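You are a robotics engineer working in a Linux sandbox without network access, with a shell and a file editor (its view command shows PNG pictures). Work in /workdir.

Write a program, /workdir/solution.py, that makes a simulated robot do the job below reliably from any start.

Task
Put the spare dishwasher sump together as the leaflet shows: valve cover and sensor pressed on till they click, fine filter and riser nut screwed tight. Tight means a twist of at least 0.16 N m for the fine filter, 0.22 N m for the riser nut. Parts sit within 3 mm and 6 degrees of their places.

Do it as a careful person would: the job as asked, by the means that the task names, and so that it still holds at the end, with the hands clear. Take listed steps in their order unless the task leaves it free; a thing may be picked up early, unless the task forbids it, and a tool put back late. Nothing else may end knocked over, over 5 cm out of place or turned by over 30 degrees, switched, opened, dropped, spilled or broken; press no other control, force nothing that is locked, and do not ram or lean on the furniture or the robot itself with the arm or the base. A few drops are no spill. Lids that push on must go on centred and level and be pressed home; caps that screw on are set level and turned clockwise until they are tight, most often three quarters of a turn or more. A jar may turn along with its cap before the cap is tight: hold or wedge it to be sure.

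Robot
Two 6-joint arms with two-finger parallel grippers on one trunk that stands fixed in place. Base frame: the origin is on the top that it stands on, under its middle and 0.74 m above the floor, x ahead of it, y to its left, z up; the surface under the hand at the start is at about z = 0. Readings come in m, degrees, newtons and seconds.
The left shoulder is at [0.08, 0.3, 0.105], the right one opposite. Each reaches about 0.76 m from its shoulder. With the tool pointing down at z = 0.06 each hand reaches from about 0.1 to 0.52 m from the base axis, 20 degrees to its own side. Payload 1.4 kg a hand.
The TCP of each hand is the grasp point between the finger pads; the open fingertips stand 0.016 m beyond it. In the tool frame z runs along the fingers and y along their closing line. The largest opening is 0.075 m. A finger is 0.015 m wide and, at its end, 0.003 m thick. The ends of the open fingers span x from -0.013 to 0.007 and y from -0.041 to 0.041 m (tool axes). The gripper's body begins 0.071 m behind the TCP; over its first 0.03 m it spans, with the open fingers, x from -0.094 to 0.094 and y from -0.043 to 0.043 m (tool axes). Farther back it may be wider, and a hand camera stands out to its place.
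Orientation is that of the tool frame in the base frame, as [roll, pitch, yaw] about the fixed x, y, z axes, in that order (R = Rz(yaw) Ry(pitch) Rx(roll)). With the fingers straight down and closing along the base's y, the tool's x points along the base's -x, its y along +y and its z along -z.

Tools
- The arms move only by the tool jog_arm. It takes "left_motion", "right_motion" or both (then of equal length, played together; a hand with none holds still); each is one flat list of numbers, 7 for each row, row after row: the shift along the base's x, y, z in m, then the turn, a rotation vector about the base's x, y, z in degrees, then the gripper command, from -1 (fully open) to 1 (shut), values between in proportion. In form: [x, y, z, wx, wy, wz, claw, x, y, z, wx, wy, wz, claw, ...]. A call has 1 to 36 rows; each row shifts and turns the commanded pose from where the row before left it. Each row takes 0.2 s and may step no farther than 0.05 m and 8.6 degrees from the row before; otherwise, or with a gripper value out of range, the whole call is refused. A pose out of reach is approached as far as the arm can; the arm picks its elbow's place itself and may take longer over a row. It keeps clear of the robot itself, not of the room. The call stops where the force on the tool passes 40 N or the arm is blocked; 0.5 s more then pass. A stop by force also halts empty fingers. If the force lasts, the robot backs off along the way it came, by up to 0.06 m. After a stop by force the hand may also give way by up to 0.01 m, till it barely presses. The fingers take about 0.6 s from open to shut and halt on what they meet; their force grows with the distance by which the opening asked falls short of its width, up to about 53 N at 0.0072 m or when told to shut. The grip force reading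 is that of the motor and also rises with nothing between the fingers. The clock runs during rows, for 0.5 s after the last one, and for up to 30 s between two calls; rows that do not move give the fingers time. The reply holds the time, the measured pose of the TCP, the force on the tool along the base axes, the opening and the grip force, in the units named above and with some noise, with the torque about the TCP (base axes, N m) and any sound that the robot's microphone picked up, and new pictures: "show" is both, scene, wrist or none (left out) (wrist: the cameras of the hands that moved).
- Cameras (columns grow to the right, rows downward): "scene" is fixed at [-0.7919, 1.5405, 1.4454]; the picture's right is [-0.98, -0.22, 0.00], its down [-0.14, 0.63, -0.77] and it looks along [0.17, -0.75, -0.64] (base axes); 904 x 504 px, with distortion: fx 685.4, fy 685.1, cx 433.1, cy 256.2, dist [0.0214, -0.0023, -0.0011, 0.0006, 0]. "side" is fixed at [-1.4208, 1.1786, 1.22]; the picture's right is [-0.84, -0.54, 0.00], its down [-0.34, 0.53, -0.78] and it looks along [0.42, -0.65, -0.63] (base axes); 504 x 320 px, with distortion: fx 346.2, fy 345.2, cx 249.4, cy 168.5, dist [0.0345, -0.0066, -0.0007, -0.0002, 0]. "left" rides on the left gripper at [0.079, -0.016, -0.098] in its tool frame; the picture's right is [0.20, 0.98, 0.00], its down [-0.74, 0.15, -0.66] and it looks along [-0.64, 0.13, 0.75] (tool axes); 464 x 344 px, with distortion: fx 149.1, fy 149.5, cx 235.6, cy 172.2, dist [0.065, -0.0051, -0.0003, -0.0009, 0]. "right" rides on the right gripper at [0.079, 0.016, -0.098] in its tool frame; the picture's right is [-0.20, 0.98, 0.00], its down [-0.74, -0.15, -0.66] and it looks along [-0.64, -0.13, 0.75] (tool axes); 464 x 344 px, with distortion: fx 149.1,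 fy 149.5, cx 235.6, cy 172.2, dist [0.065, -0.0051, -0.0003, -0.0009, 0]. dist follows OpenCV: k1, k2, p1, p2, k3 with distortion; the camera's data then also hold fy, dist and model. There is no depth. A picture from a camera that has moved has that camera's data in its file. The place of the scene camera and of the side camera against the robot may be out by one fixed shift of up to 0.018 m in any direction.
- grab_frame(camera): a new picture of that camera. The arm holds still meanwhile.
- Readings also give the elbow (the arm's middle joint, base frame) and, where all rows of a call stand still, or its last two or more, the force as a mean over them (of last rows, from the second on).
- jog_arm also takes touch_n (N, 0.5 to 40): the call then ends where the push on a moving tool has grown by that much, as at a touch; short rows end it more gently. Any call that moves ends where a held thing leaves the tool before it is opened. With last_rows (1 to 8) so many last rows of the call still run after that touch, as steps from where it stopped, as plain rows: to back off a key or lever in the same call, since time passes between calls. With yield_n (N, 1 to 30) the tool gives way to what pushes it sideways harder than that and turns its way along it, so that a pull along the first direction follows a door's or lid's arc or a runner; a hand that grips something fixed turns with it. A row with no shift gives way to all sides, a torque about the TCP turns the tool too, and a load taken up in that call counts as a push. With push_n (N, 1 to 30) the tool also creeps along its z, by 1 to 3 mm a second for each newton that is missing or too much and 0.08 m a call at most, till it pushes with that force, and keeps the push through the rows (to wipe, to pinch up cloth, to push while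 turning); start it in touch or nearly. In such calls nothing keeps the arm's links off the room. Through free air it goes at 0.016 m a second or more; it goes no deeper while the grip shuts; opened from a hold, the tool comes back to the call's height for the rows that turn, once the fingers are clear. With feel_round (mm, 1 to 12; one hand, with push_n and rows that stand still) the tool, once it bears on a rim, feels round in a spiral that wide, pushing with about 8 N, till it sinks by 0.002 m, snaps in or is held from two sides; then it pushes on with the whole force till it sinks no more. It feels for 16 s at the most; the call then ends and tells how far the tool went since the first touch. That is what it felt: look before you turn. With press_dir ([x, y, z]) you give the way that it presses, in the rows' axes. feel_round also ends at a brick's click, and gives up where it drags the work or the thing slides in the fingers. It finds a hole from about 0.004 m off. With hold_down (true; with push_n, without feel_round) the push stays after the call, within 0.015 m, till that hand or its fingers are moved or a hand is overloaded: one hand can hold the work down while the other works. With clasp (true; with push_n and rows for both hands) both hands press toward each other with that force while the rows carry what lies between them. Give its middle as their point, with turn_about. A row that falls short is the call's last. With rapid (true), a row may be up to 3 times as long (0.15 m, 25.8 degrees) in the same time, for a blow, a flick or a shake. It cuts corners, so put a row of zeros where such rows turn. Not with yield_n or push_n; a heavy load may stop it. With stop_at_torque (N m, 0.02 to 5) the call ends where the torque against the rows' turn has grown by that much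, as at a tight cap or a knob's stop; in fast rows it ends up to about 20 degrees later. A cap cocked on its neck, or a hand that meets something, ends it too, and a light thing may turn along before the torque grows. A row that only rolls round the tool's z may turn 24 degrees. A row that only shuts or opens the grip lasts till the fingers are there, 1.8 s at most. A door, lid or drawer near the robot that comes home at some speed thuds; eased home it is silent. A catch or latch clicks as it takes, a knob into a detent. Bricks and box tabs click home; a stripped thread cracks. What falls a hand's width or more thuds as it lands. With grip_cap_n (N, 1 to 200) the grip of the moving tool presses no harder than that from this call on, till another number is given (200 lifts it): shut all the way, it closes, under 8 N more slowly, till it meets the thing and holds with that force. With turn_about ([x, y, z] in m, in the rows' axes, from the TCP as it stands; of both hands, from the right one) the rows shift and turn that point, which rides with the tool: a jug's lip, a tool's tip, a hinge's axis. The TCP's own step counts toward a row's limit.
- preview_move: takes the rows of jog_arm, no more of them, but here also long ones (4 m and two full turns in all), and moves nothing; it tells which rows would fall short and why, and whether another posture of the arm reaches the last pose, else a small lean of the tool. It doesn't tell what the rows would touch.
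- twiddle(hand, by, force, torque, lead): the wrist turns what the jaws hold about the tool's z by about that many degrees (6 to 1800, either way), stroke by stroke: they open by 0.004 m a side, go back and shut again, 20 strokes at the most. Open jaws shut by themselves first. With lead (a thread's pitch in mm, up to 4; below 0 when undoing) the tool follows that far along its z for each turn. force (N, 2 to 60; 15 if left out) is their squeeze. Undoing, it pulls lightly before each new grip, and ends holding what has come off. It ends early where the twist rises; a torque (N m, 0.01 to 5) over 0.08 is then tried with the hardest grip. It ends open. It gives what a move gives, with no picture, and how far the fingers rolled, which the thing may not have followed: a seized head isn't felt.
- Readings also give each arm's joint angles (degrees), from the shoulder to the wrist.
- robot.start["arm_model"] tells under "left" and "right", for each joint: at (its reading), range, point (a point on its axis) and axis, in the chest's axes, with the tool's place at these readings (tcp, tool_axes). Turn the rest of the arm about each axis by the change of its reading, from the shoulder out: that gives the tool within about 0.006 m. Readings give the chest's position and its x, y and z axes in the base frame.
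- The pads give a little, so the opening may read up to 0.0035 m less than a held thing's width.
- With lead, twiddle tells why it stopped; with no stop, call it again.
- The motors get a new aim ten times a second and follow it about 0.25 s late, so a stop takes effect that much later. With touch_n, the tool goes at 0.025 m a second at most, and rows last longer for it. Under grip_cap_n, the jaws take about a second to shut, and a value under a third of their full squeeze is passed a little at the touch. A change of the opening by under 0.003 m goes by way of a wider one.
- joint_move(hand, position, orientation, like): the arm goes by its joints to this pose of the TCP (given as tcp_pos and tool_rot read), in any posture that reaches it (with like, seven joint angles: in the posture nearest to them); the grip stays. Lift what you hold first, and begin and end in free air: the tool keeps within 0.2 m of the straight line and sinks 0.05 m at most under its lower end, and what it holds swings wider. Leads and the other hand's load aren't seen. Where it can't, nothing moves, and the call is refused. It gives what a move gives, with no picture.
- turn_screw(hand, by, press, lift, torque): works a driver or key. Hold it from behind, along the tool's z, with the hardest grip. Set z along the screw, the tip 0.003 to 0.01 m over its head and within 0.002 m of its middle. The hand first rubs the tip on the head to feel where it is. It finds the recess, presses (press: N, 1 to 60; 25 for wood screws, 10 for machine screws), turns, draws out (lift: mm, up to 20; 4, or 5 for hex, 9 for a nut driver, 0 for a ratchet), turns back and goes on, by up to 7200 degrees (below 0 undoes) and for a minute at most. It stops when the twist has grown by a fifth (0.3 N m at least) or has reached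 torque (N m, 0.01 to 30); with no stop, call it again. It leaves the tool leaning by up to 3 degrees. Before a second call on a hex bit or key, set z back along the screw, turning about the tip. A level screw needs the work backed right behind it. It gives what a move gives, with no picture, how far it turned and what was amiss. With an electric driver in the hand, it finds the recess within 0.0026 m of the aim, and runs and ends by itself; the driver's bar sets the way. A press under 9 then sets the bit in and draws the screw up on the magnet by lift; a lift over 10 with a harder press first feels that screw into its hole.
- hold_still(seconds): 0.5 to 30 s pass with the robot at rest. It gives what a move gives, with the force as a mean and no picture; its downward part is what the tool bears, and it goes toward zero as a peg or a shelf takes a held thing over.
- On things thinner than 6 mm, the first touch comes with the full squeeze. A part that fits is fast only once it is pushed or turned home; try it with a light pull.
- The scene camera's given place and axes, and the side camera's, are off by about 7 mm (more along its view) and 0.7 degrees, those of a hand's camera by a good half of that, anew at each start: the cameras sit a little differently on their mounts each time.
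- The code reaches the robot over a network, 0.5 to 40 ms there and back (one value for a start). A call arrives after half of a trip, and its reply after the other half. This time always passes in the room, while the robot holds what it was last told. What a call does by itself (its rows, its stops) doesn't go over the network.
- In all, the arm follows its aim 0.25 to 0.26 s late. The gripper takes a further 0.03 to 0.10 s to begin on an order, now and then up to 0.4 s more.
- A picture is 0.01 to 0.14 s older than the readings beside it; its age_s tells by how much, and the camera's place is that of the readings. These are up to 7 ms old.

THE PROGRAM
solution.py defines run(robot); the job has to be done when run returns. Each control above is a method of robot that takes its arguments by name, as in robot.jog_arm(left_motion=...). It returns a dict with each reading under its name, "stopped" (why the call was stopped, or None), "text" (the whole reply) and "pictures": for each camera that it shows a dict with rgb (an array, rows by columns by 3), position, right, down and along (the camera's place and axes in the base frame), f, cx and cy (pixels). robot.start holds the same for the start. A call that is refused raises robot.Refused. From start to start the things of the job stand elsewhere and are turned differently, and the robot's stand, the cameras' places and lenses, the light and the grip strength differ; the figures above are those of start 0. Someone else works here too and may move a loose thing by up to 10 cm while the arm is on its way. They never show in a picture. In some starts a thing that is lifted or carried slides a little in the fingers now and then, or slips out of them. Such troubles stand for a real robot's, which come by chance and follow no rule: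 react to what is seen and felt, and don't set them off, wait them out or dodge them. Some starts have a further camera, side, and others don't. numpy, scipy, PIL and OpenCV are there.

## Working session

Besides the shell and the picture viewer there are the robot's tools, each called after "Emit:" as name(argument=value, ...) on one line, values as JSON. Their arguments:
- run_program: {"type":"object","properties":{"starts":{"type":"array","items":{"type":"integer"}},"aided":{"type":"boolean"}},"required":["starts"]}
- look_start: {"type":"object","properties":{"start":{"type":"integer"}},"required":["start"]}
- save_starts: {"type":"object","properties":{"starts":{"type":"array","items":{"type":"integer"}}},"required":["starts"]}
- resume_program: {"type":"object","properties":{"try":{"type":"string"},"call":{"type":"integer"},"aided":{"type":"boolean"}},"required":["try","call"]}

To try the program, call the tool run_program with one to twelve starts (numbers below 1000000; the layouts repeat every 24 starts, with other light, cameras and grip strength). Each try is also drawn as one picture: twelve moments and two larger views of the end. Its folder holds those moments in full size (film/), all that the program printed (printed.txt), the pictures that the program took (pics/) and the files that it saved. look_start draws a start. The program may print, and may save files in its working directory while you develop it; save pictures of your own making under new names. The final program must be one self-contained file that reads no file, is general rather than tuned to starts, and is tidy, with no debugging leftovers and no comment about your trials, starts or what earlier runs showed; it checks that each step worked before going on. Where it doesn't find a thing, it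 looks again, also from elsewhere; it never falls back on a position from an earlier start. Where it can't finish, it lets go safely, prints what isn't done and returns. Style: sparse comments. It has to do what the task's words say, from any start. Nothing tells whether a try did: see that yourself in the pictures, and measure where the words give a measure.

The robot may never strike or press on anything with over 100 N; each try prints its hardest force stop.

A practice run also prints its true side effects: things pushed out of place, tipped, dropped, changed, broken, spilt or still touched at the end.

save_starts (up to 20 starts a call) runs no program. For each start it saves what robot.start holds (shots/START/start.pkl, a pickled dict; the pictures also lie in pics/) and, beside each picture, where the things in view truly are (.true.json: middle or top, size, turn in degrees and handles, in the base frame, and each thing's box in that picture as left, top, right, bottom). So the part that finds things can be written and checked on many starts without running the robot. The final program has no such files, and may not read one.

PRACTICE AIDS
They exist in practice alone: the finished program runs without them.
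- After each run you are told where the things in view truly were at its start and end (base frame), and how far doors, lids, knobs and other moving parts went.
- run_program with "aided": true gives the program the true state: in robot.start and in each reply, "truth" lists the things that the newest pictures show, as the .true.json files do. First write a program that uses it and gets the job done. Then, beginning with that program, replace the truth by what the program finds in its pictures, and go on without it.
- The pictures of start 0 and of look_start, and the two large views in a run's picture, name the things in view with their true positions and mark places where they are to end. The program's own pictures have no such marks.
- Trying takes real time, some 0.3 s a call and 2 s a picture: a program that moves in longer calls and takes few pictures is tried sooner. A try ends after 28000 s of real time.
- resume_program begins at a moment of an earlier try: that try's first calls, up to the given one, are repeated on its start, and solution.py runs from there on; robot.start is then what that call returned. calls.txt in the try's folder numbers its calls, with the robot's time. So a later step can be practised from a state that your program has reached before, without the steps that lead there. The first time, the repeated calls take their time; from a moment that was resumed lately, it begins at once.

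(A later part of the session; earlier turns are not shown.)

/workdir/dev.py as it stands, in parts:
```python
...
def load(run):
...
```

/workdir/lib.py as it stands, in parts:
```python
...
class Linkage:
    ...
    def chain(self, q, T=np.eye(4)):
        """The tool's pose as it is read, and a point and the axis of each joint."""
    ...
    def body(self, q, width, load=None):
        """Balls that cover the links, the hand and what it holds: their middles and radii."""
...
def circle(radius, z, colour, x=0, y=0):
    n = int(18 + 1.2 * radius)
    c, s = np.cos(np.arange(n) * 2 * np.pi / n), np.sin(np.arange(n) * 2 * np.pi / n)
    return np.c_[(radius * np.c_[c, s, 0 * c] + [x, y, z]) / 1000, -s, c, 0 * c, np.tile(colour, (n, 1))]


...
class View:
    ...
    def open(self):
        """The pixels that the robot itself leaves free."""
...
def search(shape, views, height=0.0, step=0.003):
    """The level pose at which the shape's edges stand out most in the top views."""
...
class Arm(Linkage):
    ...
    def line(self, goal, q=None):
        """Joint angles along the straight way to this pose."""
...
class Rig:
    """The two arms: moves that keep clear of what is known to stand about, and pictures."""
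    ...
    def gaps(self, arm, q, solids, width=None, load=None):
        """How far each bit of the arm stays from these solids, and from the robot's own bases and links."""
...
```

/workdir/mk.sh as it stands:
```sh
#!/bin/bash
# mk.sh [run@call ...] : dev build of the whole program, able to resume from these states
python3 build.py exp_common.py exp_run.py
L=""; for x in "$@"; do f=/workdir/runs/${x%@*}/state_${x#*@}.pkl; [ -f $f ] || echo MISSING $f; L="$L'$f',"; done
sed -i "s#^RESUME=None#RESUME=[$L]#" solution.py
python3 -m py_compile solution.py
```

```bash
cd /workdir && cat src/60_handling.py
```

```text
Way = namedtuple("Way", "cost arm hold hand q opening")
HOVER, PLAY = 0.032, 0.012
SHALLOW, RIGHTING = np.r_[-35:36:7], np.r_[-57:-44:3, 45:58:3]
STEEP = np.r_[-147:-134:3, -126:-53:12, 54:127:12, 135:148:3]


class Handler(Scene):
    """Plans grasps and moves parts about."""

    def ways(self, part, poses, holds, lift=HOVER, extra=0.0, opening=None):
        """For each arm and hold, the easiest way to have the part in one of these poses."""
        hands = poses[:, None] @ holds
        solids = nearby([s for s in self.obstacles(part) if s not in self.cloths], poses[0, :3, 3], 0.3)
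        width = part.width if holds[0, 2, 2] < -np.cos(rad(TOPPLED)) else 2 * part.shape.radius
        ways, opening = [], min(OPEN, opening or width + PLAY)
        for arm in self.arms:
            q, found = arm.solve(hands)
            play = arm.play(q).min(-1)
            found &= play > rad(3)
            cost = np.full(found.shape, np.inf)
            if found.any():
                above, reached = arm.reach(frame(UP * lift) @ hands[found], q[found])
                gaps = self.gaps(arm, np.array([q[found], above]), solids, opening).min(0)
                soft = self.gaps(arm, q[found], self.cloths, opening)
                lean = norm(offset(arm.true(above), hands[found])[:, 3:], axis=1)
                strain = np.exp(-play[found] / 0.1) + 8 * lean + 2 * (1 + hands[found][:, 2, 2])
                crowding = 0.05 * (np.exp(-gaps / 0.005) + np.exp(-np.maximum(soft, -0.012) / 0.008)).sum(1)
                for failed in (pose for owner, pose in self.setbacks if owner is arm):
                    apart = offset(failed, arm.true(above))
                    strain += (norm(apart[:, :3], axis=1) < 0.02) * (0.3 + (norm(apart[:, 3:], axis=1) < 0.4))
                cost[found] = np.where(reached & (gaps.min(1) > 0.0003) & (lean < 0.25), strain + crowding, np.inf)
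            cost += np.reshape(extra, (-1, 1))
            ways += [Way(cost[i, j], arm, holds[j], hands[i, j], q[i, j], opening)
                     for j, i in enumerate(cost.argmin(0))]
        return ways

    def homeward(self, part):
        """The holds with which the part can be put in its place, and the ways to do so."""
        holds = part.holds(SHALLOW if isinstance(part.shape, Ball) else [0])
        homes = part.spins(self.sump @ part.home) @ part.drop
        ways = self.ways(part, homes, holds, part.entry + 0.008 - homes[0, 2, 3])
        # the wrist needs play to straighten what it holds
        return holds, [way if way.arm.play(way.q)[3] > rad(7.5) else way._replace(cost=np.inf) for way in ways]

    def clearings(self, part, near):
        """Level spots with room for the part and a hand, the handiest for both arms first."""
        if part is self.plate:
            return [pose[:3, 3] + UP * 0.014 for pose in self.trays.values() if pose is not None][::-1]
        points = lattice((0.12, -0.5), (0.42, 0.5), 0.02, 0.007).reshape(-1, 3)
        standing = [solid for solid in self.obstacles(part) if isinstance(solid, Heap) or solid.top > 0.005]
        room = gap(standing, points) - part.shape.radius
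        reach = np.max([norm(points - arm.foot, axis=1) for arm in self.arms], 0)
        merit = np.minimum(room, 0.04) - 0.5 * np.maximum(reach - 0.37, 0) - 0.02 * norm(points - near, axis=1)
        spots = []
        for i in np.argsort(-merit):
            if room[i] > 0.015 and len(spots) < 8 and all(norm(points[i] - spot) > 0.04 for spot in spots):
                spots.append(np.r_[points[i, :2], self.floor(points[i])])
        return spots

    def stopover(self, part, rest, tilts, onward):
        """Ways to pick the part and to set it down, resting thus, where the onward step is easy."""
        holds, options = part.holds(tilts), []
        picks = self.ways(part, part.spins(part.pose), holds)
        leans = range(-18, 19, 3) if abs(part.tilt - rest) > TOPPLED else [0]
        for spot in self.clearings(part, part.middle) if min(pick.cost for pick in picks) < np.inf else []:
            poses, extra = [], []
            for yaw, tilt in product(rad(range(0, 360, 15)), {rest, -rest}):
                if yaw == 0 or part.folds <= 2 or rest:
                    cost = onward(part.laid(spot, yaw, tipped(tilt)))
                poses += [part.laid(spot, yaw, tipped(tilt + lean)) for lean in leans]
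                extra += [cost + 0.3 * abs(lean) for lean in leans]
            pair = cheapest(picks, self.ways(part, np.array(poses), holds, extra=extra))
            if price(pair) < np.inf:
                options.append([way._replace(hold=inv(part.pose) @ pair[0].hand) for way in pair])
            if len(options) > 2:
                break
        return min(options, key=price, default=None)

    def plan(self, part):
        """Ways to pick the part and to put it down, and whether that is at its place or a stopover."""
        holds, homes = self.homeward(part)

        def direct(pose):
            return cheapest(self.ways(part, part.spins(pose), holds), homes)

        def fitting(pose):
            return price(direct(pose))

        def righting(pose):
            return min(way.cost for way in self.ways(part, part.spins(pose), part.holds(RIGHTING)))

        pair = None
        if part.tilt < TOPPLED:
            if fitting(part.pose) < np.inf:
                return *direct(part.pose), True
            pair = self.stopover(part, 0, SHALLOW, fitting)
        elif len(part.rests) > 1:
            pair = self.stopover(part, 0, RIGHTING, fitting) or self.stopover(part, part.rests[1], STEEP, righting)
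        return pair and (*pair, False)

    def pick(self, part, way, slide=np.zeros(3)):
        """Takes the part this way, coming in and going out by the slide; tells whether it was still there."""
        arm, part.pose = way.arm, way.hand @ inv(way.hold)
        arm.opening = way.opening
        self.approach(arm, frame(slide + UP * HOVER) @ way.hand, way.q)
        seen = fit(part.shape, part.pose, self.snap(arm), [0.004, 0.004, 0.0003, 0.002, 0.002, 0.03],
                   (6, 3, 1.5), self.screens(part.middle, part))
        note('hover', part.name, round(seen.share, 2), 1000 * offset(part.pose, seen.pose))
        if seen.share > 0.35:
            part.pose = seen.pose
        elif norm(part.middle - part.unseen_at) > 0.005:
            part.unseen_at = part.middle
            self.find(part, part.middle)
            return False
        hand = part.pose @ way.hold
        self.glide(arm, frame(slide) @ backed(hand, 0.014))
        self.settle(arm, frame(slide) @ backed(hand, 0.014))
        self.lower(arm, frame(slide) @ hand)
        note('down', 1000 * offset(arm.pose, hand))
        if offset(hand, arm.pose)[2] < 0.007 and slide.any():
            self.glide(arm, hand, 0.025)
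        self.settle(arm, hand)
        if offset(hand, arm.pose)[2] > 0.005:
            raise Trouble("the fingers came down on something")
        height = arm.pose[2, 3]
        self.grasp(arm, part.squeeze)
        note('grip', arm.width, self.reply[arm.side + '_grip_force'], 1000 * offset(arm.pose, hand))
        if norm(offset(hand, arm.pose)[:2]) > 0.007:
            raise Trouble("the fingers caught something else")
        # a hand that rises as it shuts may or may not take the part along
        held = inv(arm.pose) @ frame(UP * max(0, arm.pose[2, 3] - height) / 2) @ part.pose
        held[1, 3] -= (held @ way.hold)[1, 3]
        arm.stance, wedged = part.pose[:3, :3], self.wedged(part)
        self.take(arm, part, held)
        if wedged and not slide.any():
            note('wedged')
            self.wiggle(arm, [(0, 0, 0.0006 * k, 0, 0, 0.18 * np.sin(k * np.pi / 4)) for k in range(1, 21)])
        if slide.any() and self.glide(arm, frame(slide + UP * 0.003) @ hand, 0.03) or self.rise(arm, HOVER):
            raise Trouble("it did not come along")
        return True

    def wedged(self, part):
        """Whether the part stands against something that might come up with it unless it is twisted out."""
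        flank = carry(part.pose, part.shape.skin) + 0.003 * UP
        return part.tilt < 20 and part not in (self.seal, self.plate) and gap(self.things(part), flank).min() < 0.001

    def grasp(self, arm, force):
        opening = arm.opening
        self.squeeze(arm, force)
        if not max(0.003, opening - PLAY - 0.0045) < arm.width < opening - 0.002:
            raise Trouble("the fingers missed it")

    def take(self, arm, part, held):
        part.pose, arm.held = None, held
        arm.load = np.c_[carry(held, part.shape.skin), 0 * part.shape.skin[:, 0]]

    def inspect(self, arm, part):
        """Notes how the part sits in the fingers, in which it may have slid; returns the view if it shows there."""
        views = self.snap(arm)
        if arm.width < min(0.4 * part.width, 0.004):
            raise Trouble("it has slipped out of the fingers")
        spread, pinch = [0.0015, 0.001, 0.001, 0.04, 0.06, 0.03], arm.pose @ frame(UP * (TIP - part.depth))
        fits = [fit(part.shape, frame(-UP * slide) @ arm.pose @ arm.held, views, spread, (4, 2, 1.5), about=pinch)
                for slide in (0, -0.003, 0.003, 0.006, 0.009)]
        seen = max(fits, key=lambda seen: seen.odds + 7 * (seen is fits[0]))
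        note('inhand', round(seen.share, 2), 1000 * offset(arm.held, inv(arm.pose) @ seen.pose), arm.width, slid(self, arm, part, seen.pose))
        if seen.share > 0.3:
            self.take(arm, part, inv(arm.pose) @ seen.pose)
            return views

    def release(self, arm, part):
        part.pose, arm.held, arm.load = arm.pose @ arm.held, None, None
        self.spread(arm, arm.width + 0.009)

    def set_down(self, part, way):
        arm, pose = way.arm, way.hand @ inv(way.hold)
        self.approach(arm, frame(UP * HOVER) @ way.hand, way.q)
        self.inspect(arm, part)
        hand = pose @ inv(arm.held)
        if self.gaps(arm, arm.solve(hand, way.q)[0], [TABLE]).min() < 0:
            hand = frame((pose - way.hand @ arm.held)[:3, 3]) @ way.hand
        self.glide(arm, frame(UP * 0.012) @ hand)
        early = self.lower(arm, frame(-UP * 0.0015) @ hand) > 0.004
        note('setdown', 1000 * offset(hand, arm.pose), part.name, tru(self, part.name))
        self.release(arm, part)
        self.rise(arm, HOVER)
        if part.tilt < 3 and arm.stance[2, 2] > 0.99 and not early:
            part.pose = self.rested(part, part.pose)
        else:
            self.find(part, part.middle)

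    def lay_aside(self, arm, part):
        """Sets the held part down as it lay before, wherever there is room for it."""
        for spot in self.clearings(part, arm.pose[:3, 3]):
            yaws, lifts = np.transpose(list(product(rad(range(0, 360, 15)), (0, 0.003, 0.008))))
            poses = np.array([part.laid(spot + UP * lift, yaw, arm.stance) for yaw, lift in zip(yaws, lifts)])
            ways = self.ways(part, poses, inv(arm.held)[None], HOVER, 2000 * lifts, arm.width + PLAY)
            way = ways[self.arms.index(arm)]
            if way.cost < np.inf:
                return self.set_down(part, way)
        raise Trouble(f"there is no room to set the {part.name} down")

    def covered(self, part):
        """Whether a cloth may hang over the part."""
        rim = carry(part.pose, part.shape.skin) * [1, 1, 0] + UP * ((part.pose @ part.grip)[2, 3] + 0.01)
        return part is not self.plate and gap(self.cloths, rim).min() < 0.003

    def extract(self, part):
        """Takes the part out of a tight spot by any grip that fits, and lays it aside."""
        skin, covered, options = carry(part.pose, part.shape.skin), self.covered(part), []
        levels = [max(skin[:, 2].min() + 0.0025, part.middle[2] - 0.004)]
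        if part.tilt < 20 and part.shape.height > 0.03 or part.tilt > 25 and part is self.seal:
            levels.append(skin[:, 2].max() - 0.009)
        for yaw, play, level in product(heading(part.pose) + rad(range(0, 360, 15)), (0.005, 0.011), levels):
            (ahead, side, _), gripped = rot(UP * yaw).T, skin[skin[:, 2] > level]
            width, before, after = (np.ptp(gripped @ rot(UP * (yaw + turn))[:, 1]) for turn in (0, -0.1, 0.1))
            if width + play > OPEN:
                continue
            tip = (gripped @ ahead).mean() * ahead + ((gripped @ side).max() - width / 2) * side + UP * (level + 0.004)
            tips = np.array([hand_pose(tip, yaw, pitch) for pitch in rad([0, -20, 20, -35, 35])])
            holds = inv(part.pose) @ tips @ frame(UP * (0.004 - TIP))
            extra = 0.003 / play + max(0, 4 * (abs(after - before) + 2 * width - before - after) / width)
            ends = self.ways(part, part.pose[None], holds, extra=extra, opening=width + play)
            if not covered:
                options += [(way.cost, way, np.zeros(3)) for way in ends]
            for slide in np.outer([-0.03, -0.018, 0.018, 0.03] * bool(covered), ahead):
                gain = (gap(self.cloths, skin + slide) - gap(self.cloths, skin)).mean() / norm(slide)
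                if gain > 0.3 and gap(self.things(part), skin + slide + UP * 0.002).min() > 0.001:
                    starts = self.ways(part, (frame(slide) @ part.pose)[None], holds, opening=width + play)
                    landing = gap(self.cloths, tip + slide + np.outer([-0.5, 0.5], side) * (width + play))
                    merit = 4 * gain - 400 * np.maximum(0.005 - landing, 0).sum()
                    options += [(end.cost + 2 * start.cost - merit, end, slide) for start, end in zip(starts, ends)]
        cost, way, slide = min(options, key=lambda option: option[0], default=(np.inf, None, None))
        if cost == np.inf:
            raise Trouble("no hand can take it from where it lies")
        note('extract', cost, way.opening, deg(hand_yaw(way.hand)), slide * 1000)
        if self.pick(part, way, slide):
            self.lay_aside(way.arm, part)


def price(pair):
    return pair[0].cost + pair[1].cost


def cheapest(picks, puts):
    return min(zip(picks, puts), key=price)
```

```bash
cd /workdir && cat src/70_job.py && cat src/50_scene.py
```

```text
PITCH = 0.003
RAISED = np.eye(6)[2]


class Job(Handler):
    """Puts the parts in their places and makes them fast."""

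    def peck(self, arm, rim):
        """Dips the held part at this pose on a rim, and round it, till it goes in."""
        hand = rim @ inv(arm.held)
        self.glide(arm, frame(UP * 0.004) @ hand)
        self.settle(arm, frame(UP * 0.004) @ hand)
        depth = offset(arm.pose, hand)[2] - 0.005
        moves = np.outer([0.4 * depth, 0.75 * depth, depth], RAISED)
        spiral = [0.0003 * np.sqrt(k) * np.array([np.cos(2.4 * k), np.sin(2.4 * k), 0, 0, 0, 0]) for k in range(45)]
        for here, there in zip(spiral, spiral[1:]):
            self.wiggle(arm, moves)
            miss = offset(arm.pose @ arm.held, rim)
            note('peck', 1000 * miss, arm.force)
            deeper = 0.003 * (0.0008 < miss[2] < 0.0028)
            if deeper:
                self.wiggle(arm, [-deeper * RAISED])
                note('more', 1000 * offset(arm.pose @ arm.held, rim), arm.force)
            if offset(arm.pose @ arm.held, rim)[2] > 0.0028:
                return
            aside = 0.7 * (miss + here) * (1 - RAISED) + there - here
            moves = aside + np.outer(deeper + np.array([0.006, 0.01, 0.01, 0.006, 0.003, 0]), RAISED)
        raise Trouble("it does not go in")

    def put_in(self, part, way):
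        arm, goal = way.arm, inv(self.sump) @ way.hand @ inv(way.hold)

        def at(height, sump):
            return sump @ frame(UP * (height - goal[2, 3])) @ goal

        lookout = at(part.entry + 0.008, self.sump) @ inv(arm.held)
        if part is self.plate:
            # the plate would hide the sump from right over it
            aside = arm.reach(frame(-0.07 * self.sump[:3, 0]) @ lookout, way.q)[0]
            lookout = arm.true(aside - np.sign(aside - arm.limits.mean(1)) * np.maximum(rad(3) - arm.play(aside), 0))
        self.approach(arm, lookout, way.q)
        views = self.inspect(arm, part)
        if not views:
            raise Trouble("it has shifted in the fingers")
        sump = self.sump_in(views, part.shape.at(arm.pose @ arm.held))
        if part is self.plate:
            self.glide(arm, at(part.entry + 0.008, sump) @ inv(arm.held))
        for rim in part.rims:
            self.peck(arm, at(rim, sump))
        hand = sump @ goal @ inv(arm.held)
        draw = (sump @ goal)[:3, :3] @ part.draw * [1, 1, 0]
        if not part.clicks:
            self.settle(arm, frame(UP * 0.007 - 0.4 * draw) @ hand)
            self.lower(arm, frame(-UP * 0.001 - 0.4 * draw) @ hand)
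            note('in', 1000 * offset(hand, arm.pose), arm.force)
        if draw.any():
            drawn = frame(-UP * 0.0005 + draw) @ hand
            self.glide(arm, drawn)
            note('draw', 1000 * offset(hand, arm.pose), arm.force)
            self.wiggle(arm, [offset(drawn, arm.pose) * [0.7, 0.7, 0, 0, 0, 0]])
        self.release(arm, part)
        self.rise(arm, 0.03)
        self.perch(part, self.snap(arm))

    def press(self, part, force):
        """Presses the part with the fingertips, and tells whether they got down to where its top belongs."""
        ring = part is self.seal
        homes, width = part.spins(self.sump @ part.home), 0.024 if ring else part.width / 3
        tips, rise = hand_pose(UP * (part.shape.height + TIP)), part.pose[2, 3] - homes[0, 2, 3] + 0.008 + 0.005 * ring
        askew = 20 * ring * np.abs(homes[:, :3, 0] @ part.pose[:3, 2])
        way = min(self.ways(part, homes, tips[None], rise, askew, width), key=lambda way: way.cost)
        arm, above = way.arm, frame(UP * rise) @ way.hand
        if way.cost == np.inf:
            raise Trouble(f"no hand can press the {part.name}")
        arm.opening = width
        self.approach(arm, above, way.q)
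        self.settle(arm, above)
        home = self.lower(arm, frame(-UP * 0.002 * ring) @ way.hand) < 0.0052
        if force:
            self.jog({arm: arm.still(5)}, push_n=force)
        note('press', 1000 * offset(way.hand, arm.pose), arm.force, self.heard)
        self.glide(arm, frame(UP * 0.025) @ above)
        self.perch(part, self.snap(arm))
        return home

    def arc(self, part):
        """The arm, and the longest clockwise row of postures, that can turn the part in its place."""
        holds = np.array([flat((0, 0, 0), -yaw) for yaw in rad(np.arange(0, 360, 10))]) @ part.holds([0])[0]
        ways, runs = self.ways(part, (self.sump @ part.home)[None], holds), []
        for ring in (ways[:len(holds)], ways[len(holds):]):
            for first in range(len(ring)):
                run = []
                for way in (ring + ring)[first:first + 13]:
                    if way.cost > 3 or run and np.abs(way.q - run[-1].q).max() > 0.6:
                        break
                    run.append(way)
                runs.append(run)
        return max(runs, key=lambda run: len(run) - sum(way.cost for way in run) / 4)

    def screw(self, part):
        """Turns the part clockwise, stroke by stroke, till fresh grips meet the torque at once."""
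        arc = self.arc(part)
        if len(arc) < 4:
            raise Trouble(f"no hand can turn the {part.name}")
        arm, hands, path = arc[0].arm, np.array([way.hand for way in arc]), np.array([way.q for way in arc])
        level, total, stalls = self.lack(part)[2], 0.0, 0
        arm.opening = part.width + PLAY
        self.approach(arm, frame(UP * (level + 0.022)) @ hands[0], path[0])
        for stroke in range(int(16 + 36 * (part.thread + 1) / (len(arc) - 1))):
            start = frame(UP * (max(level - PITCH * total - 0.002, 0) + 0.002)) @ hands
            path = arm.solve(start, path)[0]
            if stroke == 0 and self.lower(arm, start[0]) > 0.005:
                raise Trouble("the fingers do not get round it")
            self.settle(arm, start[0])
            self.grasp(arm, 60)
            rows = arm.rows(path, 0.2, int(2.5 * len(path)) - 2)
            rows[:, 2] -= 0.002 / len(rows)
            w = arm.width
            stop = self.jog({arm: rows}, stop_at_torque=part.torque + 0.08) or ""
            turned = wrap(hand_yaw(hands[0]) - hand_yaw(arm.pose)) / (2 * np.pi)
            note('stroke', w, round(360 * turned), 1000 * offset(start[0], arm.pose)[:3], arm.force, stop[:40], self.heard)
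            self.spread(arm, part.width + PLAY)
            total, stalls = total + turned, (stalls + 1) * ("torque" in stop and turned < 0.025)
            # the arm's own friction can end a stroke too, so a stall short of the thread's end counts for less
            tight = stalls >= (2 if total > part.thread else 5)
            if tight:
                break
            self.follow(arm, path[int(np.argmin(np.abs(path - arm.q).max(1)))::-1])
        self.rise(arm, 0.03)
        self.perch(part, self.snap(arm))
        return tight

    def lack(self, part):
        """How far the part is shifted, raised and tilted from its place."""
        place = inv(self.sump @ part.home) @ part.pose
        return np.r_[place[:3, 3], np.arccos(np.clip(place[2, 2], -1, 1))]

    def seated(self, part):
        x, y, rise, tilt = self.lack(part)
        level = tilt < 33 * part.leeway or isinstance(part.shape, Ball)
        return np.hypot(x, y) < 0.0028 and -0.006 < rise < part.leeway and level

    def engaged(self, part):
        x, y, rise, tilt = self.lack(part)
        highest = part.entry - part.home[2, 3] - 0.002
        return np.hypot(x, y) < 0.008 and -0.006 < rise < highest and tilt < (0.13 if part.torque else 0.6)

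    def fasten(self, part):
        """Makes the part fast in its place, and tells whether it now sits as it should."""
        if part.torque:
            return self.screw(part) and self.seated(part)
        if part.clicks:
            for force in (12, 17, 24):
                self.press(part, force)
                if "snap" in self.heard or not self.engaged(part):
                    break
        elif part is self.seal:
            return any(self.engaged(part) and self.press(part, 0) and self.seated(part) for _ in range(4))
        return self.seated(part)

    def advance(self, part):
        """Takes the next step with the part, and tells whether it is fitted."""
        if self.seated(part) or self.engaged(part):
            if self.fasten(part):
                return True
            if part.torque:
                raise Trouble("it does not screw home")
        plan, self.heard = None if self.covered(part) else self.plan(part), ""
        if plan is None:
            self.extract(part)
        elif self.pick(part, plan[0]):
            _, put, final = plan
            self.inspect(put.arm, part)
            (self.put_in if final else self.set_down)(part, put)
        return False

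    def let_go(self, part):
        """Empties both hands and lifts them; tells where the part was last."""
        point = self.sump[:3, 3] if part.pose is None else part.middle
        for arm in self.arms:
            if arm.held is not None:
                self.jog({arm: arm.still(4)})
                point = arm.pose[:3, 3]
                if arm.width > 0.002:
                    self.lay_aside(arm, part)
                    return None
                arm.held = arm.load = None
            if arm.opening == 0:
                self.spread(arm, arm.width + 0.009)
        return point

    def recover(self, part):
        point = self.let_go(part)
        self.find_sump()
        if point is not None:
            self.find(part, point)

    def install(self, part):
        troubles, astray = 0, part.pose is None
        for _ in range(30):
            try:
                if astray:
                    self.recover(part)
                astray, part.done = False, self.advance(part)
            except Trouble as trouble:
                print(f"{part.name}: {trouble}")
                note('TROUBLE', part.name, trouble)
                troubles, astray = troubles + 1, True
                self.setbacks.append(self.aim)
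            if part.done:
                part.pose = self.sump @ part.home
                return
            if troubles > 8:
                break
        self.give_up(part)
        raise Trouble(f"the {part.name} could not be fitted")

    def give_up(self, part):
        """Lays the part aside, or failing that lowers it onto whatever is below."""
        with suppress(Trouble):
            self.let_go(part)
        for arm in self.arms:
            if arm.held is not None:
                self.glide(arm, frame(-UP * arm.pose[2, 3]) @ arm.pose, touch_n=7)
                self.release(arm, part)
                self.rise(arm, HOVER)


def run(robot):
    job = Job(robot)
    try:
        job.survey()
        for part in job.parts:
            job.install(part)
    except Trouble as trouble:
        print(f"Stopped: {trouble}")
    for arm in job.arms:
        try:
            job.park(arm)
        except Trouble as trouble:
            print(f"The {arm.side} arm is not parked: {trouble}")
    left = [part.name for part in job.parts if not part.done]
    print("Not done: " + ", ".join(left) if left else "The sump is assembled.")
# Poses of the left hand (place, yaw, pitch, roll) that show the bench and bend every joint; the right one mirrors them.
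SURVEY = [((0.3, 0.21, 0.135), -20, 0, 0), ((0.31, 0.2, 0.135), 70, 0, 0), ((0.22, 0.19, 0.15), 55, 0, 0),
          ((0.21, 0.225, 0.13), -10, 0, -28), ((0.25, 0.17, 0.17), -35, 28, 0), ((0.2, 0.2, 0.125), -35, 0, 28),
          ((0.18, 0.15, 0.105), -55, 0, 0), ((0.22, 0.19, 0.15), -135, 0, 0), ((0.3, 0.2, 0.135), -110, -25, 0)]
TABLE = Solid((-2000, 2000), (-2000, 2000), (-100, 0))
ON_TABLE = [0.004, 0.004, 0.0007, 0.003, 0.003, 0.03]


class Scene(Rig):
    """What stands where on the bench, as the hand cameras have seen it."""

    def __init__(self, robot):
        super().__init__(robot)
        self.parts = parts()
        self.seal, self.plate = self.parts[0], self.parts[4]
        self.sump, self.walls, self.cloths, self.trays = None, [], [], {}
        self.views = [View(arm, self.arms, robot.start) for arm in self.arms]

    def things(self, *but):
        solids = [] if self.sump is None else SUMP.at(self.sump)
        for shape, pose in [*self.trays.items()] + [(p.shape, p.pose) for p in self.parts if p not in but]:
            solids += [] if pose is None else shape.at(pose)
        return solids

    def obstacles(self, *but):
        return self.furniture + self.walls + self.cloths + self.things(*but) + [TABLE]

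    def screens(self, point, *but):
        return nearby(self.things(*but) + self.cloths, point, 0.15)

    def tour(self, stops):
        """Takes a picture from each of these postures that can be reached."""
        views = []
        for arm in self.arms[::-1]:
            postures = [q for owner, q in stops if owner is arm]
            while postures:
                q = postures.pop(int(np.argmin([np.abs(q - arm.q).max() for q in postures])))
                with suppress(NoWay):
                    self.claim(arm, q)
                    views += self.snap(arm)
        return views

    def sweep(self):
        x, y = self.sump[:2, 3]
        places = (-0.16, -0.36), (0.06, -0.33), (-0.15, -0.15), (0.08, -0.15), (0, 0), (-0.1, 0.25), (0.06, 0.25)
        return self.tour([stop for dx, dy in places for stop in self.viewpoints(np.array([x + dx, y + dy, 0.01]))])

    def survey(self):
        for (x, y, z), yaw, pitch, roll in SURVEY:
            goals = {a: hand_pose((x, a.sign * y, z), *rad([a.sign * yaw, pitch, a.sign * roll])) for a in self.arms}
            paths = {arm: np.linspace(arm.q, arm.reach(goal)[0], 20) for arm, goal in goals.items()}
            count = max(int(arm.pace(path, 0.2)[-1]) + 1 for arm, path in paths.items())
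            if self.jog({arm: arm.rows(path, 0.2, count) for arm, path in paths.items()}):
                raise Trouble("an arm met something while looking round")
            self.views += self.snap(*self.arms)
        calibrate(self.arms, self.views, True)
        self.sump = fit(SUMP, search(SUMP, self.views), self.views[4:], ON_TABLE).pose
        self.walls = [walls(self.views, self.things())]
        self.views += self.sweep()
        calibrate(self.arms, self.views, False)
        self.chart(self.views)
        if any(part.pose is None for part in self.parts):
            self.take_stock(self.sweep())

    def chart(self, views):
        """Places everything that these views show."""
        self.sump = fit(SUMP, self.sump, closest(views, self.sump[:3, 3] + 0.05 * UP, count=10), ON_TABLE).pose
        self.trays = {shape: tray(views, paint) for paint, shape in TRAYS}
        self.walls, self.cloths = [walls(views, self.things())], [cloth(views, paint) for paint in CLOTHS.values()]
        self.take_stock(views)

    def take_stock(self, views):
        """Looks in these views for the loose parts that are missing, or no longer where they were."""
        for part in sorted(self.parts, key=lambda part: -part.shape.radius):
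            if not part.done and (part.pose is None or self.gone(part, views)):
                self.spot(part, views)
                if part.pose is not None and self.gone(part, views):
                    part.pose = None

    def gone(self, part, views):
        """Whether the last of these views that shows the part's place well shows nothing of it there."""
        screens, skin = self.screens(part.middle, part), carry(part.pose, part.shape.skin)
        clear = [view for view in views
                 if norm(view.eye - part.middle) < 0.35 and view.shows(skin, screens).mean() > 0.7]
        return bool(clear) and part is not self.plate and painted(part, part.pose, clear[-1:], screens) < 0.1

    def find_sump(self):
        """Looks where the sump is now; what is fitted goes with it."""
        places = {part: inv(self.sump) @ part.pose for part in self.parts if part.done}

        def match(pose):
            pose = flat(pose[:3, 3] * [1, 1, 0], heading(self.sump) + wrap(heading(pose) - heading(self.sump), np.pi))
            screens = [solid for part, place in places.items() for solid in part.shape.at(pose @ place)]
            return fit(SUMP, pose, closest(views, pose[:3, 3] + 0.05 * UP, count=10), ON_TABLE, screens=screens)

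        views = self.tour(self.viewpoints(self.sump[:3, 3] + 0.05 * UP, heights=[0.14]))
        seen = match(self.sump)
        if seen.share < 0.5:
            views += self.sweep()
            guesses = self.sump, search(SUMP, views), search(self.plate.shape, views, self.plate.home[2, 3])
            seen = max(map(match, guesses), key=lambda seen: seen.share)
        note('find_sump', round(seen.share, 2), 1000 * offset(self.sump, seen.pose))
        if seen.share < 0.35:
            raise Trouble("the sump is nowhere to be seen")
        self.sump = seen.pose
        for part, place in places.items():
            part.pose = self.sump @ place

    def close_ups(self, part, point):
        near = min(0.125, 0.04 + 1.3 * max(part.shape.height, 2 * part.shape.radius))
        return self.tour(self.viewpoints(point, 3, {near, 0.125}, self.screens(point)))

    def find(self, part, point):
        """Looks for the part round this point, then all over the bench, then closely at the likeliest spot."""
        part.pose, place = None, carry(self.sump @ part.home, UP * part.shape.height / 2)
        views = self.close_ups(part, point)
        if part is not self.plate and norm((point - place)[:2]) < 0.05:
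            with suppress(Trouble):
                self.perch(part, closest(views, place, count=1), 0.58)
        self.take_stock(views)
        if any(other.pose is None for other in self.parts):
            self.take_stock(views + self.sweep())
        if part.pose is None and part.glimpse is not None:
            self.take_stock(self.close_ups(part, part.glimpse))
        note('find', part.name, None if part.pose is None else (1000 * part.middle, part.tilt))
        if part.pose is None:
            raise Trouble(f"the {part.name} is nowhere to be seen")

    def sump_in(self, views, screens=()):
        """Where the sump is as the hand that took these views sees it."""
        placed = [solid for part in self.parts if part.pose is not None for solid in part.shape.at(part.pose)]
        seen = fit(SUMP, self.sump, views, ON_TABLE, (4, 2, 1.5), [*screens, *placed])
        note('sump', round(seen.share, 2), 1000 * offset(self.sump, seen.pose))
        if seen.share < 0.4:
            raise Trouble("the sump is not where it was")
        return seen.pose

    def perch(self, part, views, least=0.45):
        """Sets how high and how level the part sits at its place."""
        sump = self.sump_in(views)
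        home, screens = sump @ part.home, self.screens(sump[:3, 3], part)
        fits = [fit(part.shape, frame(UP * z) @ home, views, [0.0007, 0.0007, 0.002] + [0.015 + 4 * z] * 3,
                    (4, 2, 1.5), screens) for z in np.arange(0, part.entry - part.home[2, 3], 0.003)[:11]]
        seen = max(fits, key=lambda seen: seen.share - 10 * seen.pose[2, 3])
        note('place', part.name, round(seen.share, 2), 1000 * offset(home, seen.pose), tru(self, part.name),
             part is self.plate or round(painted(part, seen.pose, views, screens), 2))
        if seen.share < least or part.paint is not PLAIN and painted(part, seen.pose, views, screens) < 0.3:
            raise Trouble("it is not at its place")
        part.pose = self.sump @ inv(sump) @ seen.pose

    def floor(self, P):
        """The height of what a thing at these points would rest on."""
        heights = [0 * P[..., 0]]
        for shape, pose in [*self.trays.items(), (SUMP, self.sump), (self.plate.shape, self.plate.pose)]:
            if pose is not None:
                base = shape.solids[0].at(pose)
                heights.append(base.top * (base.gap(P * [1, 1, 0] + UP * base.pose[2, 3]) < 0.0005))
        return np.max(heights, 0)

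    def rested(self, part, pose):
        """The pose put flat on the table or tray, if it is nearly so."""
        lowest = carry(pose, part.shape.skin)[:, 2].min()
        floor, tilt = self.floor(pose[:3, 3]), np.arccos(np.clip(pose[2, 2], -1, 1))
        if abs(wrap(tilt, np.pi)) < 0.15 and part is not self.plate:
            pose = nudged(pose, np.r_[0, 0, 0, cross(pose[:3, 2], UP) * np.sign(pose[2, 2])])
            lowest = carry(pose, part.shape.skin)[:, 2].min()
        return frame(UP * (floor - lowest)) @ pose if lowest < floor + 0.0035 and part is not self.plate else pose

    def spot_plate(self, views):
        """The plate's pose on a tray, on the sump or leaning between the two, if it shows."""
        shape = self.plate.shape
        for pose in (search(shape, views, height) for height in (0.016, 0.072, 0.04)):
            screens = self.screens(pose[:3, 3])
            near = closest(views, pose[:3, 3] + 0.02 * UP, screens, 8)
            fits = [fit(shape, pose, near, [0.005, 0.005, 0.006, 0.06, 0.06, 0.04], (6, 4, 2, 1.5), screens)]
            for lean in ((20, 0, 0), (-20, 0, 0), (0, 20, 0), (0, -20, 0)) if fits[0].share < 0.6 else ():
                fits.append(fit(shape, pose @ frame(R=rot(rad(lean))), near, [0.01, 0.01, 0.01, 0.2, 0.2, 0.06],
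                                (10, 7, 5, 3, 2, 1.5), screens))
            found = max(fits, key=lambda found: found.merit)
            if found.share > 0.55:
                return found.pose

    def spot(self, part, views):
        """Sets the part's pose from these views, or to None."""
        colourless = part.paint[0] == PLAIN[0]
        part.pose, part.glimpse, best = None, None, -1.0
        if part is self.plate:
            part.pose = self.spot_plate(views)
            return
        grid, known = lattice(*BENCH, 0.003), self.walls + [drum(60, (0, 900)), Solid((-900, 0), (-900, 900), (0, 900))]
        grid[..., 2] = self.floor(grid)
        known += [heap for paint, heap in zip(CLOTHS, self.cloths) if paint is part.paint]
        if colourless:
            known += self.things() + [Solid((-62, 62), (-92, 92), (0, 200)).at(self.sump)]
            known += [Solid((-200, 50), (-115, 115), (0, 200)).at(frame(arm.foot)) for arm in self.arms]
            known += [] if self.plate.pose is None else [Solid((-57, 57), (-87, 87), (-30, 90)).at(self.plate.pose)]
        leaning = (25, 55) + (125, 155) * (180 in part.rests)
        for lift, leeway, tilts, doubt in ((0, 0.001, part.rests, 0), (0.01, 0.005, part.rests, 0.04),
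                                           (0.006, 0.006, leaning, 0.08), (0.025, 0.006, part.rests, 0.1)):
            for point in blobs(part, views, grid + UP * lift, known)[:2 if tilts is leaning else 4]:
                screens = self.screens(point, part)
                near = closest(views, point + UP * part.shape.height, screens)
                found = stance(part, point, near, screens, leeway, tilts)
                free = gap(known, carry(found.pose, UP * part.shape.height / 2)) > 0.004
                note('spot', part.name, lift, 1000 * point, round(found.share, 2), round(painted(part, found.pose, near, screens), 2), found.pose[2, 2])
                margin = found.share - doubt - (0.55 if colourless else 0.45)
                if margin > best and free and painted(part, found.pose, near, screens) > 0.35:
                    part.pose, part.glimpse, best = self.rested(part, found.pose) if margin > 0 else None, point, margin
                if best > 0.07:
                    return
```

```bash
cd /workdir && cat > t110.py <<'E'
import pickle, collections, re
for s in (232,208):
    st,out=pickle.load(open(f'runs/043_start{s}/guard.pkl','rb'))
    c=collections.Counter(re.sub(r'[-\d.]+','#',t)[:260] for _,_,t in out)
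    for k,v in c.most_common(8): print(v,k)
    print([t for _,_,t in out if 'would meet' in t][:3])
E
python3 t110.py
```

```text
564 every row is in reach
19 right hand would fall short: row # (row #: the arm would meet the robot's body; short by # m and # degrees; no clear posture reaches the last pose from here; it does with the tool turned by [#, #, #] degrees about the base axes)
15 left hand would fall short: row # (row #: the arm would meet the robot's body; short by # m and # degrees; no clear posture reaches the last pose from here; it does with the tool turned by [#, #, #] degrees about the base axes)
10 right hand would fall short: row # (row #: the arm would meet the robot's body; short by # m and # degrees; no clear posture reaches the last pose from here)
7 left hand would fall short: row # (row #: the arm would meet the robot's body; short by # m and # degrees; no clear posture reaches the last pose from here)
6 right hand would fall short: row #, #, #, # (row #: the arm would meet the robot's body; short by # m and # degrees; another posture of the arm reaches the last pose)
6 right hand would fall short: row #, #, # (row #: the arm would meet the robot's body; short by # m and # degrees; another posture of the arm reaches the last pose)
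5 left hand would fall short: row #, # (row #: the arm would meet the robot's body; short by # m and # degrees; no clear posture reaches the last pose from here)
["left hand would fall short: row 10 (row 10: the arm would meet the robot's body; short by 0.035 m and 15.0 degrees; no clear posture reaches the last pose from here)", "left hand would fall short: row 10 (row 10: the arm would meet the robot's body; short by 0.012 m and 2.0 degrees; no clear posture reaches the last pose from here; it does with the tool turned by [-17.0, 13.0, 20.0] degrees about the base axes)", "left hand would fall short: row 10 (row 10: the arm would meet the robot's body; short by 0.016 m and 6.0 degrees; no clear posture reaches the last pose from here; it does with the tool turned by [25.0, 0.0, -17.0] degrees about the base axes)"]
586 every row is in reach
12 left hand would fall short: row # (row #: the arm would meet the robot's body; short by # m and # degrees; no clear posture reaches the last pose from here; it does with the tool turned by [#, #, #] degrees about the base axes)
8 left hand would fall short: row # (row #: the arm would meet the robot's body; short by # m and # degrees; no clear posture reaches the last pose from here)
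6 right hand would fall short: row # (row #: the arm would meet the robot's body; short by # m and # degrees; no clear posture reaches the last pose from here)
6 right hand would fall short: row # (row #: the arm would meet the robot's body; short by # m and # degrees; no clear posture reaches the last pose from here; it does with the tool turned by [#, #, #] degrees about the base axes)
5 left hand would fall short: row #, # (row #: the arm would meet the robot's body; short by # m and # degrees; no clear posture reaches the last pose from here)
5 right hand would fall short: row #, # (row #: the arm would meet the robot's body; short by # m and # degrees; no clear posture reaches the last pose from here; it does with the tool turned by [#, #, #] degrees about the base axes)
5 right hand would fall short: row #, # (row #: the arm would meet the robot's body; short by # m and # degrees; no clear posture reaches the last pose from here)
["left hand would fall short: row 6, 7, 8, 9, 10 (row 6: the arm would meet the robot's body; short by 0.023 m and 11.0 degrees; no clear posture reaches the last pose from here)", "left hand would fall short: row 10 (row 10: the arm would meet the robot's body; short by 0.019 m and 12.0 degrees; no clear posture reaches the last pose from here; it does with the tool turned by [23.0, -19.0, 5.0] degrees about the base axes)", "left hand would fall short: row 8, 9, 10 (row 8: the arm would meet the robot's body; short by 0.008 m and 4.0 degrees; another posture of the arm reaches the last pose)"]
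```

```bash
cd /workdir && ./mk.sh >/dev/null 2>&1; cat t105.py; cat > t111.py <<'E'
import pickle, re, numpy as np
from lib import *
rows=[]
for s in (232,208):
    st,out=pickle.load(open(f'runs/043_start{s}/guard.pkl','rb'))
    class R: start=st
    S=Rig(R)
    for side,q,t in out:
        arm=S.arms[side=='right']
        if 'every row' in t: y=0
        else:
            m=re.search(r'short: row ([\d, ]+) \(row (\d+): ([^;]*);(?: short by ([\d.]+) m)?',t)
            if not m: print(t); continue
            rs=[int(x) for x in m.group(1).split(',')]
            if 'would meet' not in m.group(3): print(t[:150]); continue
            y=1 if rs==[10] else 2 if 10 in rs else 3
        mid,rad_=arm.body(q,0.03)
        rows.append((s,side,q,y,mid*[1,arm.sign,1],rad_,arm.foot*[1,arm.sign,1],t,S.gaps(arm,q,S.furniture,0.03)))
pickle.dump(rows,open('guardrows.pkl','wb'))
y=np.array([r[3] for r in rows]); print(np.bincount(y))
M=np.array([r[4] for r in rows]); foot=rows[0][6]; print(foot, M.shape)
def auc(f,pos,neg):
    a=f[pos]; b=f[neg]; return (a[:,None]<b[None]).mean()
pos=(y==1)|(y==2); neg=y==0
res=[]
for i in range(M.shape[1]):
    for name,c in (('own',foot[:2]),('trunk',(0,0))):
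        f=np.hypot(*(M[:,i,:2]-c).T); res.append((auc(f,pos,neg),i,name))
for r in sorted(res)[::-1][:15]: print(r)
G=np.array([r[8].min() for r in rows]); print(np.sort(G[pos]).round(3))
E
python3 t111.py
```

```text
from off import *
rows=[]
for f in sorted(glob.glob('runs/0[234]*/log.pkl')):
    run=f.split('/')[1]
    if int(run[:3])<27: continue
    try: L=pickle.load(open(f,'rb'))
    except Exception: continue
    if 'arm_model' not in L[0]: continue
    try: arms=[Linkage(L[0],s) for s in ('left','right')]
    except Exception: continue
    for i,r in enumerate(L):
        for a in arms:
            q=rad(np.array(r[a.side+'_joint angles'])[a.JOINTS])
            ev=[l for l in r.get('text','').split('\n') if 'would meet' in l and l.startswith(a.side)]
            rows.append((run,i,a.side,q,r[a.side+'_grip_width'],ev[0] if ev else ''))
    keep=arms
pickle.dump((rows,keep),open('meet.pkl','wb'))
for r in []:
    if r[5]: print(r[0],r[1],r[2],deg(r[3]).round(0),r[5][60:170])
[1150   83   87]
[0.06 0.3  0.  ] (1320, 181, 3)
(np.float64(0.7749360613810742), 175, 'own')
(np.float64(0.7740562659846547), 133, 'own')
(np.float64(0.7736572890025576), 117, 'own')
(np.float64(0.7733350383631713), 171, 'own')
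(np.float64(0.7713708439897698), 173, 'own')
(np.float64(0.7710076726342711), 125, 'own')
(np.float64(0.7705933503836317), 109, 'own')
(np.float64(0.7703324808184143), 101, 'own')
(np.float64(0.7701687979539642), 169, 'own')
(np.float64(0.7684501278772379), 179, 'own')
(np.float64(0.768), 167, 'own')
(np.float64(0.7678721227621483), 93, 'own')
(np.float64(0.766), 165, 'own')
(np.float64(0.7656777493606138), 177, 'own')
(np.float64(0.765314578005115), 135, 'own')
[-0.004 -0.004 -0.004 -0.004 -0.004 -0.003 -0.003 -0.003 -0.003 -0.003
 -0.003 -0.002 -0.002 -0.002 -0.002 -0.002 -0.002 -0.002 -0.002 -0.002
 -0.001 -0.001 -0.001 -0.001 -0.001 -0.001 -0.001 -0.    -0.    -0.
  0.     0.     0.     0.     0.     0.     0.001  0.001  0.001  0.001
  0.001  0.001  0.001  0.002  0.002  0.002  0.002  0.002  0.002  0.002
  0.002  0.002  0.002  0.002  0.003  0.003  0.003  0.003  0.003  0.003
  0.003  0.003  0.003  0.004  0.004  0.004  0.004  0.004  0.004  0.004
  0.004  0.005  0.005  0.005  0.005  0.005  0.006  0.006  0.006  0.006
  0.006  0.007  0.007  0.007  0.007  0.007  0.007  0.007  0.007  0.008
  0.008  0.008  0.008  0.008  0.008  0.008  0.008  0.008  0.008  0.008
  0.008  0.009  0.009  0.009  0.009  0.009  0.009  0.01   0.01   0.01
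  0.011  0.011  0.011  0.011  0.011  0.012  0.012  0.013  0.013  0.013
  0.013  0.013  0.015  0.015  0.015  0.016  0.016  0.016  0.017  0.018
  0.018  0.018  0.018  0.018  0.018  0.018  0.019  0.019  0.019  0.02
  0.02   0.02   0.021  0.021  0.021  0.022  0.022  0.022  0.022  0.022
  0.024  0.024  0.025  0.025  0.026  0.026  0.026  0.026  0.026  0.028
  0.028  0.029  0.029  0.03   0.031  0.032  0.032  0.033  0.035  0.04 ]
```

```bash
cd /workdir && cat > t112.py <<'E'
import pickle, re, numpy as np
from lib import *
rows=pickle.load(open('guardrows.pkl','rb'))
Ss={}
for s in (232,208):
    st,out=pickle.load(open(f'runs/043_start{s}/guard.pkl','rb'))
    class R: start=st
    Ss[s]=Rig(R)
T=[];P=[]
for r in rows:
    arm=Ss[r[0]].arms[r[1]=='right']; t,p,a=arm.chain(r[2]); F=np.diag([1,arm.sign,1,1.])
    T.append(F@t@F); P.append(p*[1,arm.sign,1])
T=np.array(T);P=np.array(P); y=np.array([r[3] for r in rows])
print(P[0].round(3))
pickle.dump((T,P,y),open('guardTP.pkl','wb'))
pts=np.array([(x,yy,z) for x in np.arange(-0.1,0.121,0.01) for yy in np.arange(-0.05,0.051,0.01) for z in np.arange(-0.2,0.021,0.01)],dtype=np.float32)
W=(np.einsum('nij,pj->npi',T[:,:3,:3],pts)+T[:,None,:3,3]).astype(np.float32)
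def seg(W,a,b):
    a=np.broadcast_to(a,(len(W),3))[:,None].astype(np.float32); b=np.broadcast_to(b,(len(W),3))[:,None].astype(np.float32)
    d=b-a; t=np.clip(((W-a)*d).sum(-1)/((d*d).sum(-1)+1e-12),0,1)
    return np.linalg.norm(W-a-t[...,None]*d,axis=-1)
foot=np.array([0.06,0.3,0])
objs={'own0-.05':(foot,foot+[0,0,.05]),'own0-.1':(foot,foot+[0,0,.1]),'own0-.15':(foot,foot+[0,0,.15]),'trunk':(np.zeros(3),np.array([0,0,1.])),'upper':(P[:,1],P[:,2]),'fore':(P[:,2],P[:,3]),
 'bar0':(np.zeros(3),np.array([0,0.3,0.])),'bar1':(np.array([0,0,.105]),np.array([0.06,0.3,.105])),'bar2':(np.array([0.06,-0.3,0]),np.array([0.06,0.3,0.])),'sh':(P[:,1],P[:,1])}
D={k:seg(W,*v) for k,v in objs.items()}
neg=y==0; left=(y==1)|(y==2)
for it in range(8):
    best=None
    for k,d in D.items():
        thr=np.sort(d[neg],0)[2]
        cov=(d[left]<thr).sum(0); i=cov.argmax()
        if best is None or cov[i]>best[0]: best=(cov[i],k,pts[i],thr[i],d[:,i]<thr[i])
    print(best[:4],(best[4]&left&(y==1)).sum(),'left',left.sum(),(left&(y==1)).sum()); left=left&~best[4]
E
python3 t112.py
```

```text
[[0.06  0.3   0.064]
 [0.072 0.284 0.105]
 [0.076 0.279 0.369]
 [0.212 0.091 0.27 ]
 [0.229 0.067 0.191]
 [0.205 0.103 0.161]]
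(np.int64(55), 'bar0', array([-0.07, -0.03, -0.04], dtype=float32), np.float32(0.08465688)) 5 left 170 83
(np.int64(21), 'own0-.05', array([-0.03, -0.01, -0.08], dtype=float32), np.float32(0.14736329)) 10 left 115 78
(np.int64(11), 'own0-.1', array([-2.000000e-02,  6.938894e-18, -1.000000e-02], dtype=float32), np.float32(0.11500843)) 10 left 94 68
(np.int64(9), 'bar0', array([ 0.04,  0.04, -0.01], dtype=float32), np.float32(0.050876603)) 7 left 83 58
(np.int64(6), 'own0-.05', array([-0.07, -0.03, -0.07], dtype=float32), np.float32(0.12459881)) 4 left 74 51
(np.int64(6), 'trunk', array([-0.02,  0.02, -0.1 ], dtype=float32), np.float32(0.11036221)) 1 left 68 47
(np.int64(6), 'bar2', array([-4.000000e-02,  6.938894e-18,  2.000000e-02], dtype=float32), np.float32(0.017666286)) 3 left 62 46
(np.int64(5), 'own0-.05', array([ 0.03, -0.01, -0.17], dtype=float32), np.float32(0.12874681)) 4 left 56 43
```

```bash
cd /workdir && cat > t113.py <<'E'
import pickle, numpy as np, cv2
T,P,y=pickle.load(open('guardTP.pkl','rb'))
rows=pickle.load(open('guardrows.pkl','rb'))
ims=[]
for sel,col in ((y==0,(0,140,0)),(y==1,(0,0,255)),(y==2,(255,0,0))):
    im=np.full((1000,600,3),255,np.uint8)
    px=lambda p:(int(150+1500*p[0]),int(750-1500*p[1]))
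    cv2.circle(im,px((0,0)),60,(0,0,0)); cv2.circle(im,px((0.06,0.3)),int(1500*.068),(0,0,0))
    for t in T[sel][:250]:
        a=t[:3,3]; b=a+t[:3,:3]@[-0.03,0,-0.08]; c=a+t[:3,:3]@[0.079,0,-0.098]
        cv2.line(im,px(a),px(b),col); cv2.circle(im,px(a),3,col,-1); cv2.circle(im,px(c),2,(0,0,0),-1)
    ims.append(im)
cv2.imwrite('v/a.png',np.hstack(ims))
for s in (232,208):
  for side in ('left','right'):
    print(s,side,np.bincount([r[3] for r in rows if r[0]==s and r[1]==side]))
q=np.degrees([r[2] for r in rows])
for r in [r for r in rows if r[3]==1][:30]: print(r[0],r[1],np.degrees(r[2]).round(0),round(r[8].min(),3),r[7][74:150])
E
python3 t113.py
```

```text
232 left [287  22  21]
232 right [277  29  24]
208 left [289  20  21]
208 right [297  12  21]
232 left [  53.  -22.  149.   63.   51. -106.] 0.008  body; short by 0.035 m and 15.0 degrees; no clear posture reaches the last 
232 left [ 40.  17. 128.  77.  88.   2.] -0.003  body; short by 0.012 m and 2.0 degrees; no clear posture reaches the last p
232 left [ 29. -28. 154.  57.  38. -94.] 0.004  body; short by 0.016 m and 6.0 degrees; no clear posture reaches the last p
232 left [  71.  -21.  152.   43.  109. -110.] 0.029  body; short by 0.004 m and 3.0 degrees; no clear posture reaches the last p
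232 left [ -5.  12. 138.  75.  65.  23.] 0.008  body; short by 0.009 m and 2.0 degrees; no clear posture reaches the last p
232 left [124. -30. 144.  68. 105. -83.] 0.004  body; short by 0.005 m and 4.0 degrees; no clear posture reaches the last p
232 left [  91.  -22.  145.   60.   81. -109.] 0.009  body; short by 0.021 m and 11.0 degrees; no clear posture reaches the last 
232 left [ 71. -36. 135.  83. 107.  94.] 0.002  body; short by 0.003 m and 0.0 degrees; no clear posture reaches the last p
232 left [107. -33. 139.  74.  84. -95.] -0.003  body; short by 0.008 m and 5.0 degrees; no clear posture reaches the last p
232 left [ 74. -40. 163.  12. 115.  23.] 0.001  body; short by 0.029 m and 7.0 degrees; no clear posture reaches the last p
232 left [ 56. -35. 155.  18.  86.  -4.] 0.007  body; short by 0.004 m and 1.0 degrees; no clear posture reaches the last p
232 left [ 59. -30. 137.  74.  99. 102.] 0.007  body; short by 0.003 m and 1.0 degrees; no clear posture reaches the last p
232 left [141. -26. 131.  82.  94. -30.] 0.006  body; short by 0.006 m and 4.0 degrees; no clear posture reaches the last p
232 left [  90.  -31.  163.   33.  129. -112.] 0.013  body; short by 0.014 m and 10.0 degrees; no clear posture reaches the last 
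232 left [ 79. -12. 136.  67.  78.  46.] 0.015  body; short by 0.027 m and 3.0 degrees; no clear posture reaches the last p
232 left [ 77.  16. 111.  64.  84.  30.] -0.001  body; short by 0.006 m and 1.0 degrees; no clear posture reaches the last p
232 left [ 84. -17. 143.  62.  98. -45.] 0.008  body; short by 0.018 m and 9.0 degrees; no clear posture reaches the last p
232 left [ 75.  22. 100.  61.  68.  83.] 0.006  body; short by 0.022 m and 2.0 degrees; no clear posture reaches the last p
232 left [ 60.  24. 116.  70.  50.  48.] 0.004  body; short by 0.015 m and 2.0 degrees; no clear posture reaches the last p
232 left [ 70.  -9. 137.  67.  76.  42.] 0.026  body; short by 0.04 m and 4.0 degrees; no clear posture reaches the last po
232 left [118. -26. 145.  70. 129. 105.] 0.004  body; short by 0.019 m and 8.0 degrees; no clear posture reaches the last p
232 left [ 52.   3. 141.  67.  53.  45.] 0.026  body; short by 0.02 m and 3.0 degrees; no clear posture reaches the last po
232 right [ 41. -27. 152.  53.  54.  93.] 0.012 s body; short by 0.007 m and 1.0 degrees; no clear posture reaches the last 
232 right [ 84. -29. 160.  48. 135. -91.] -0.003 s body; short by 0.015 m and 17.0 degrees; no clear posture reaches the last
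232 right [ 25.  14. 141.  67.  66.  24.] 0.006 s body; short by 0.031 m and 4.0 degrees; no clear posture reaches the last 
232 right [ 60.  12. 136.  65.  64.  34.] 0.018 s body; short by 0.031 m and 4.0 degrees; no clear posture reaches the last 
232 right [ 61.  -4. 148.  67. 126. -45.] -0.002 s body; short by 0.005 m and 4.0 degrees; no clear posture reaches the last 
232 right [ 77. -23. 148.  59.  44. -96.] 0.018 s body; short by 0.006 m and 2.0 degrees; no clear posture reaches the last 
232 right [112. -32. 145.  57. 100.  46.] 0.015 s body; short by 0.015 m and 3.0 degrees; no clear posture reaches the last 
232 right [ 57. -28. 149.  55.  84. -55.] 0.005 s body; short by 0.01 m and 4.0 degrees; no clear posture reaches the last p
```

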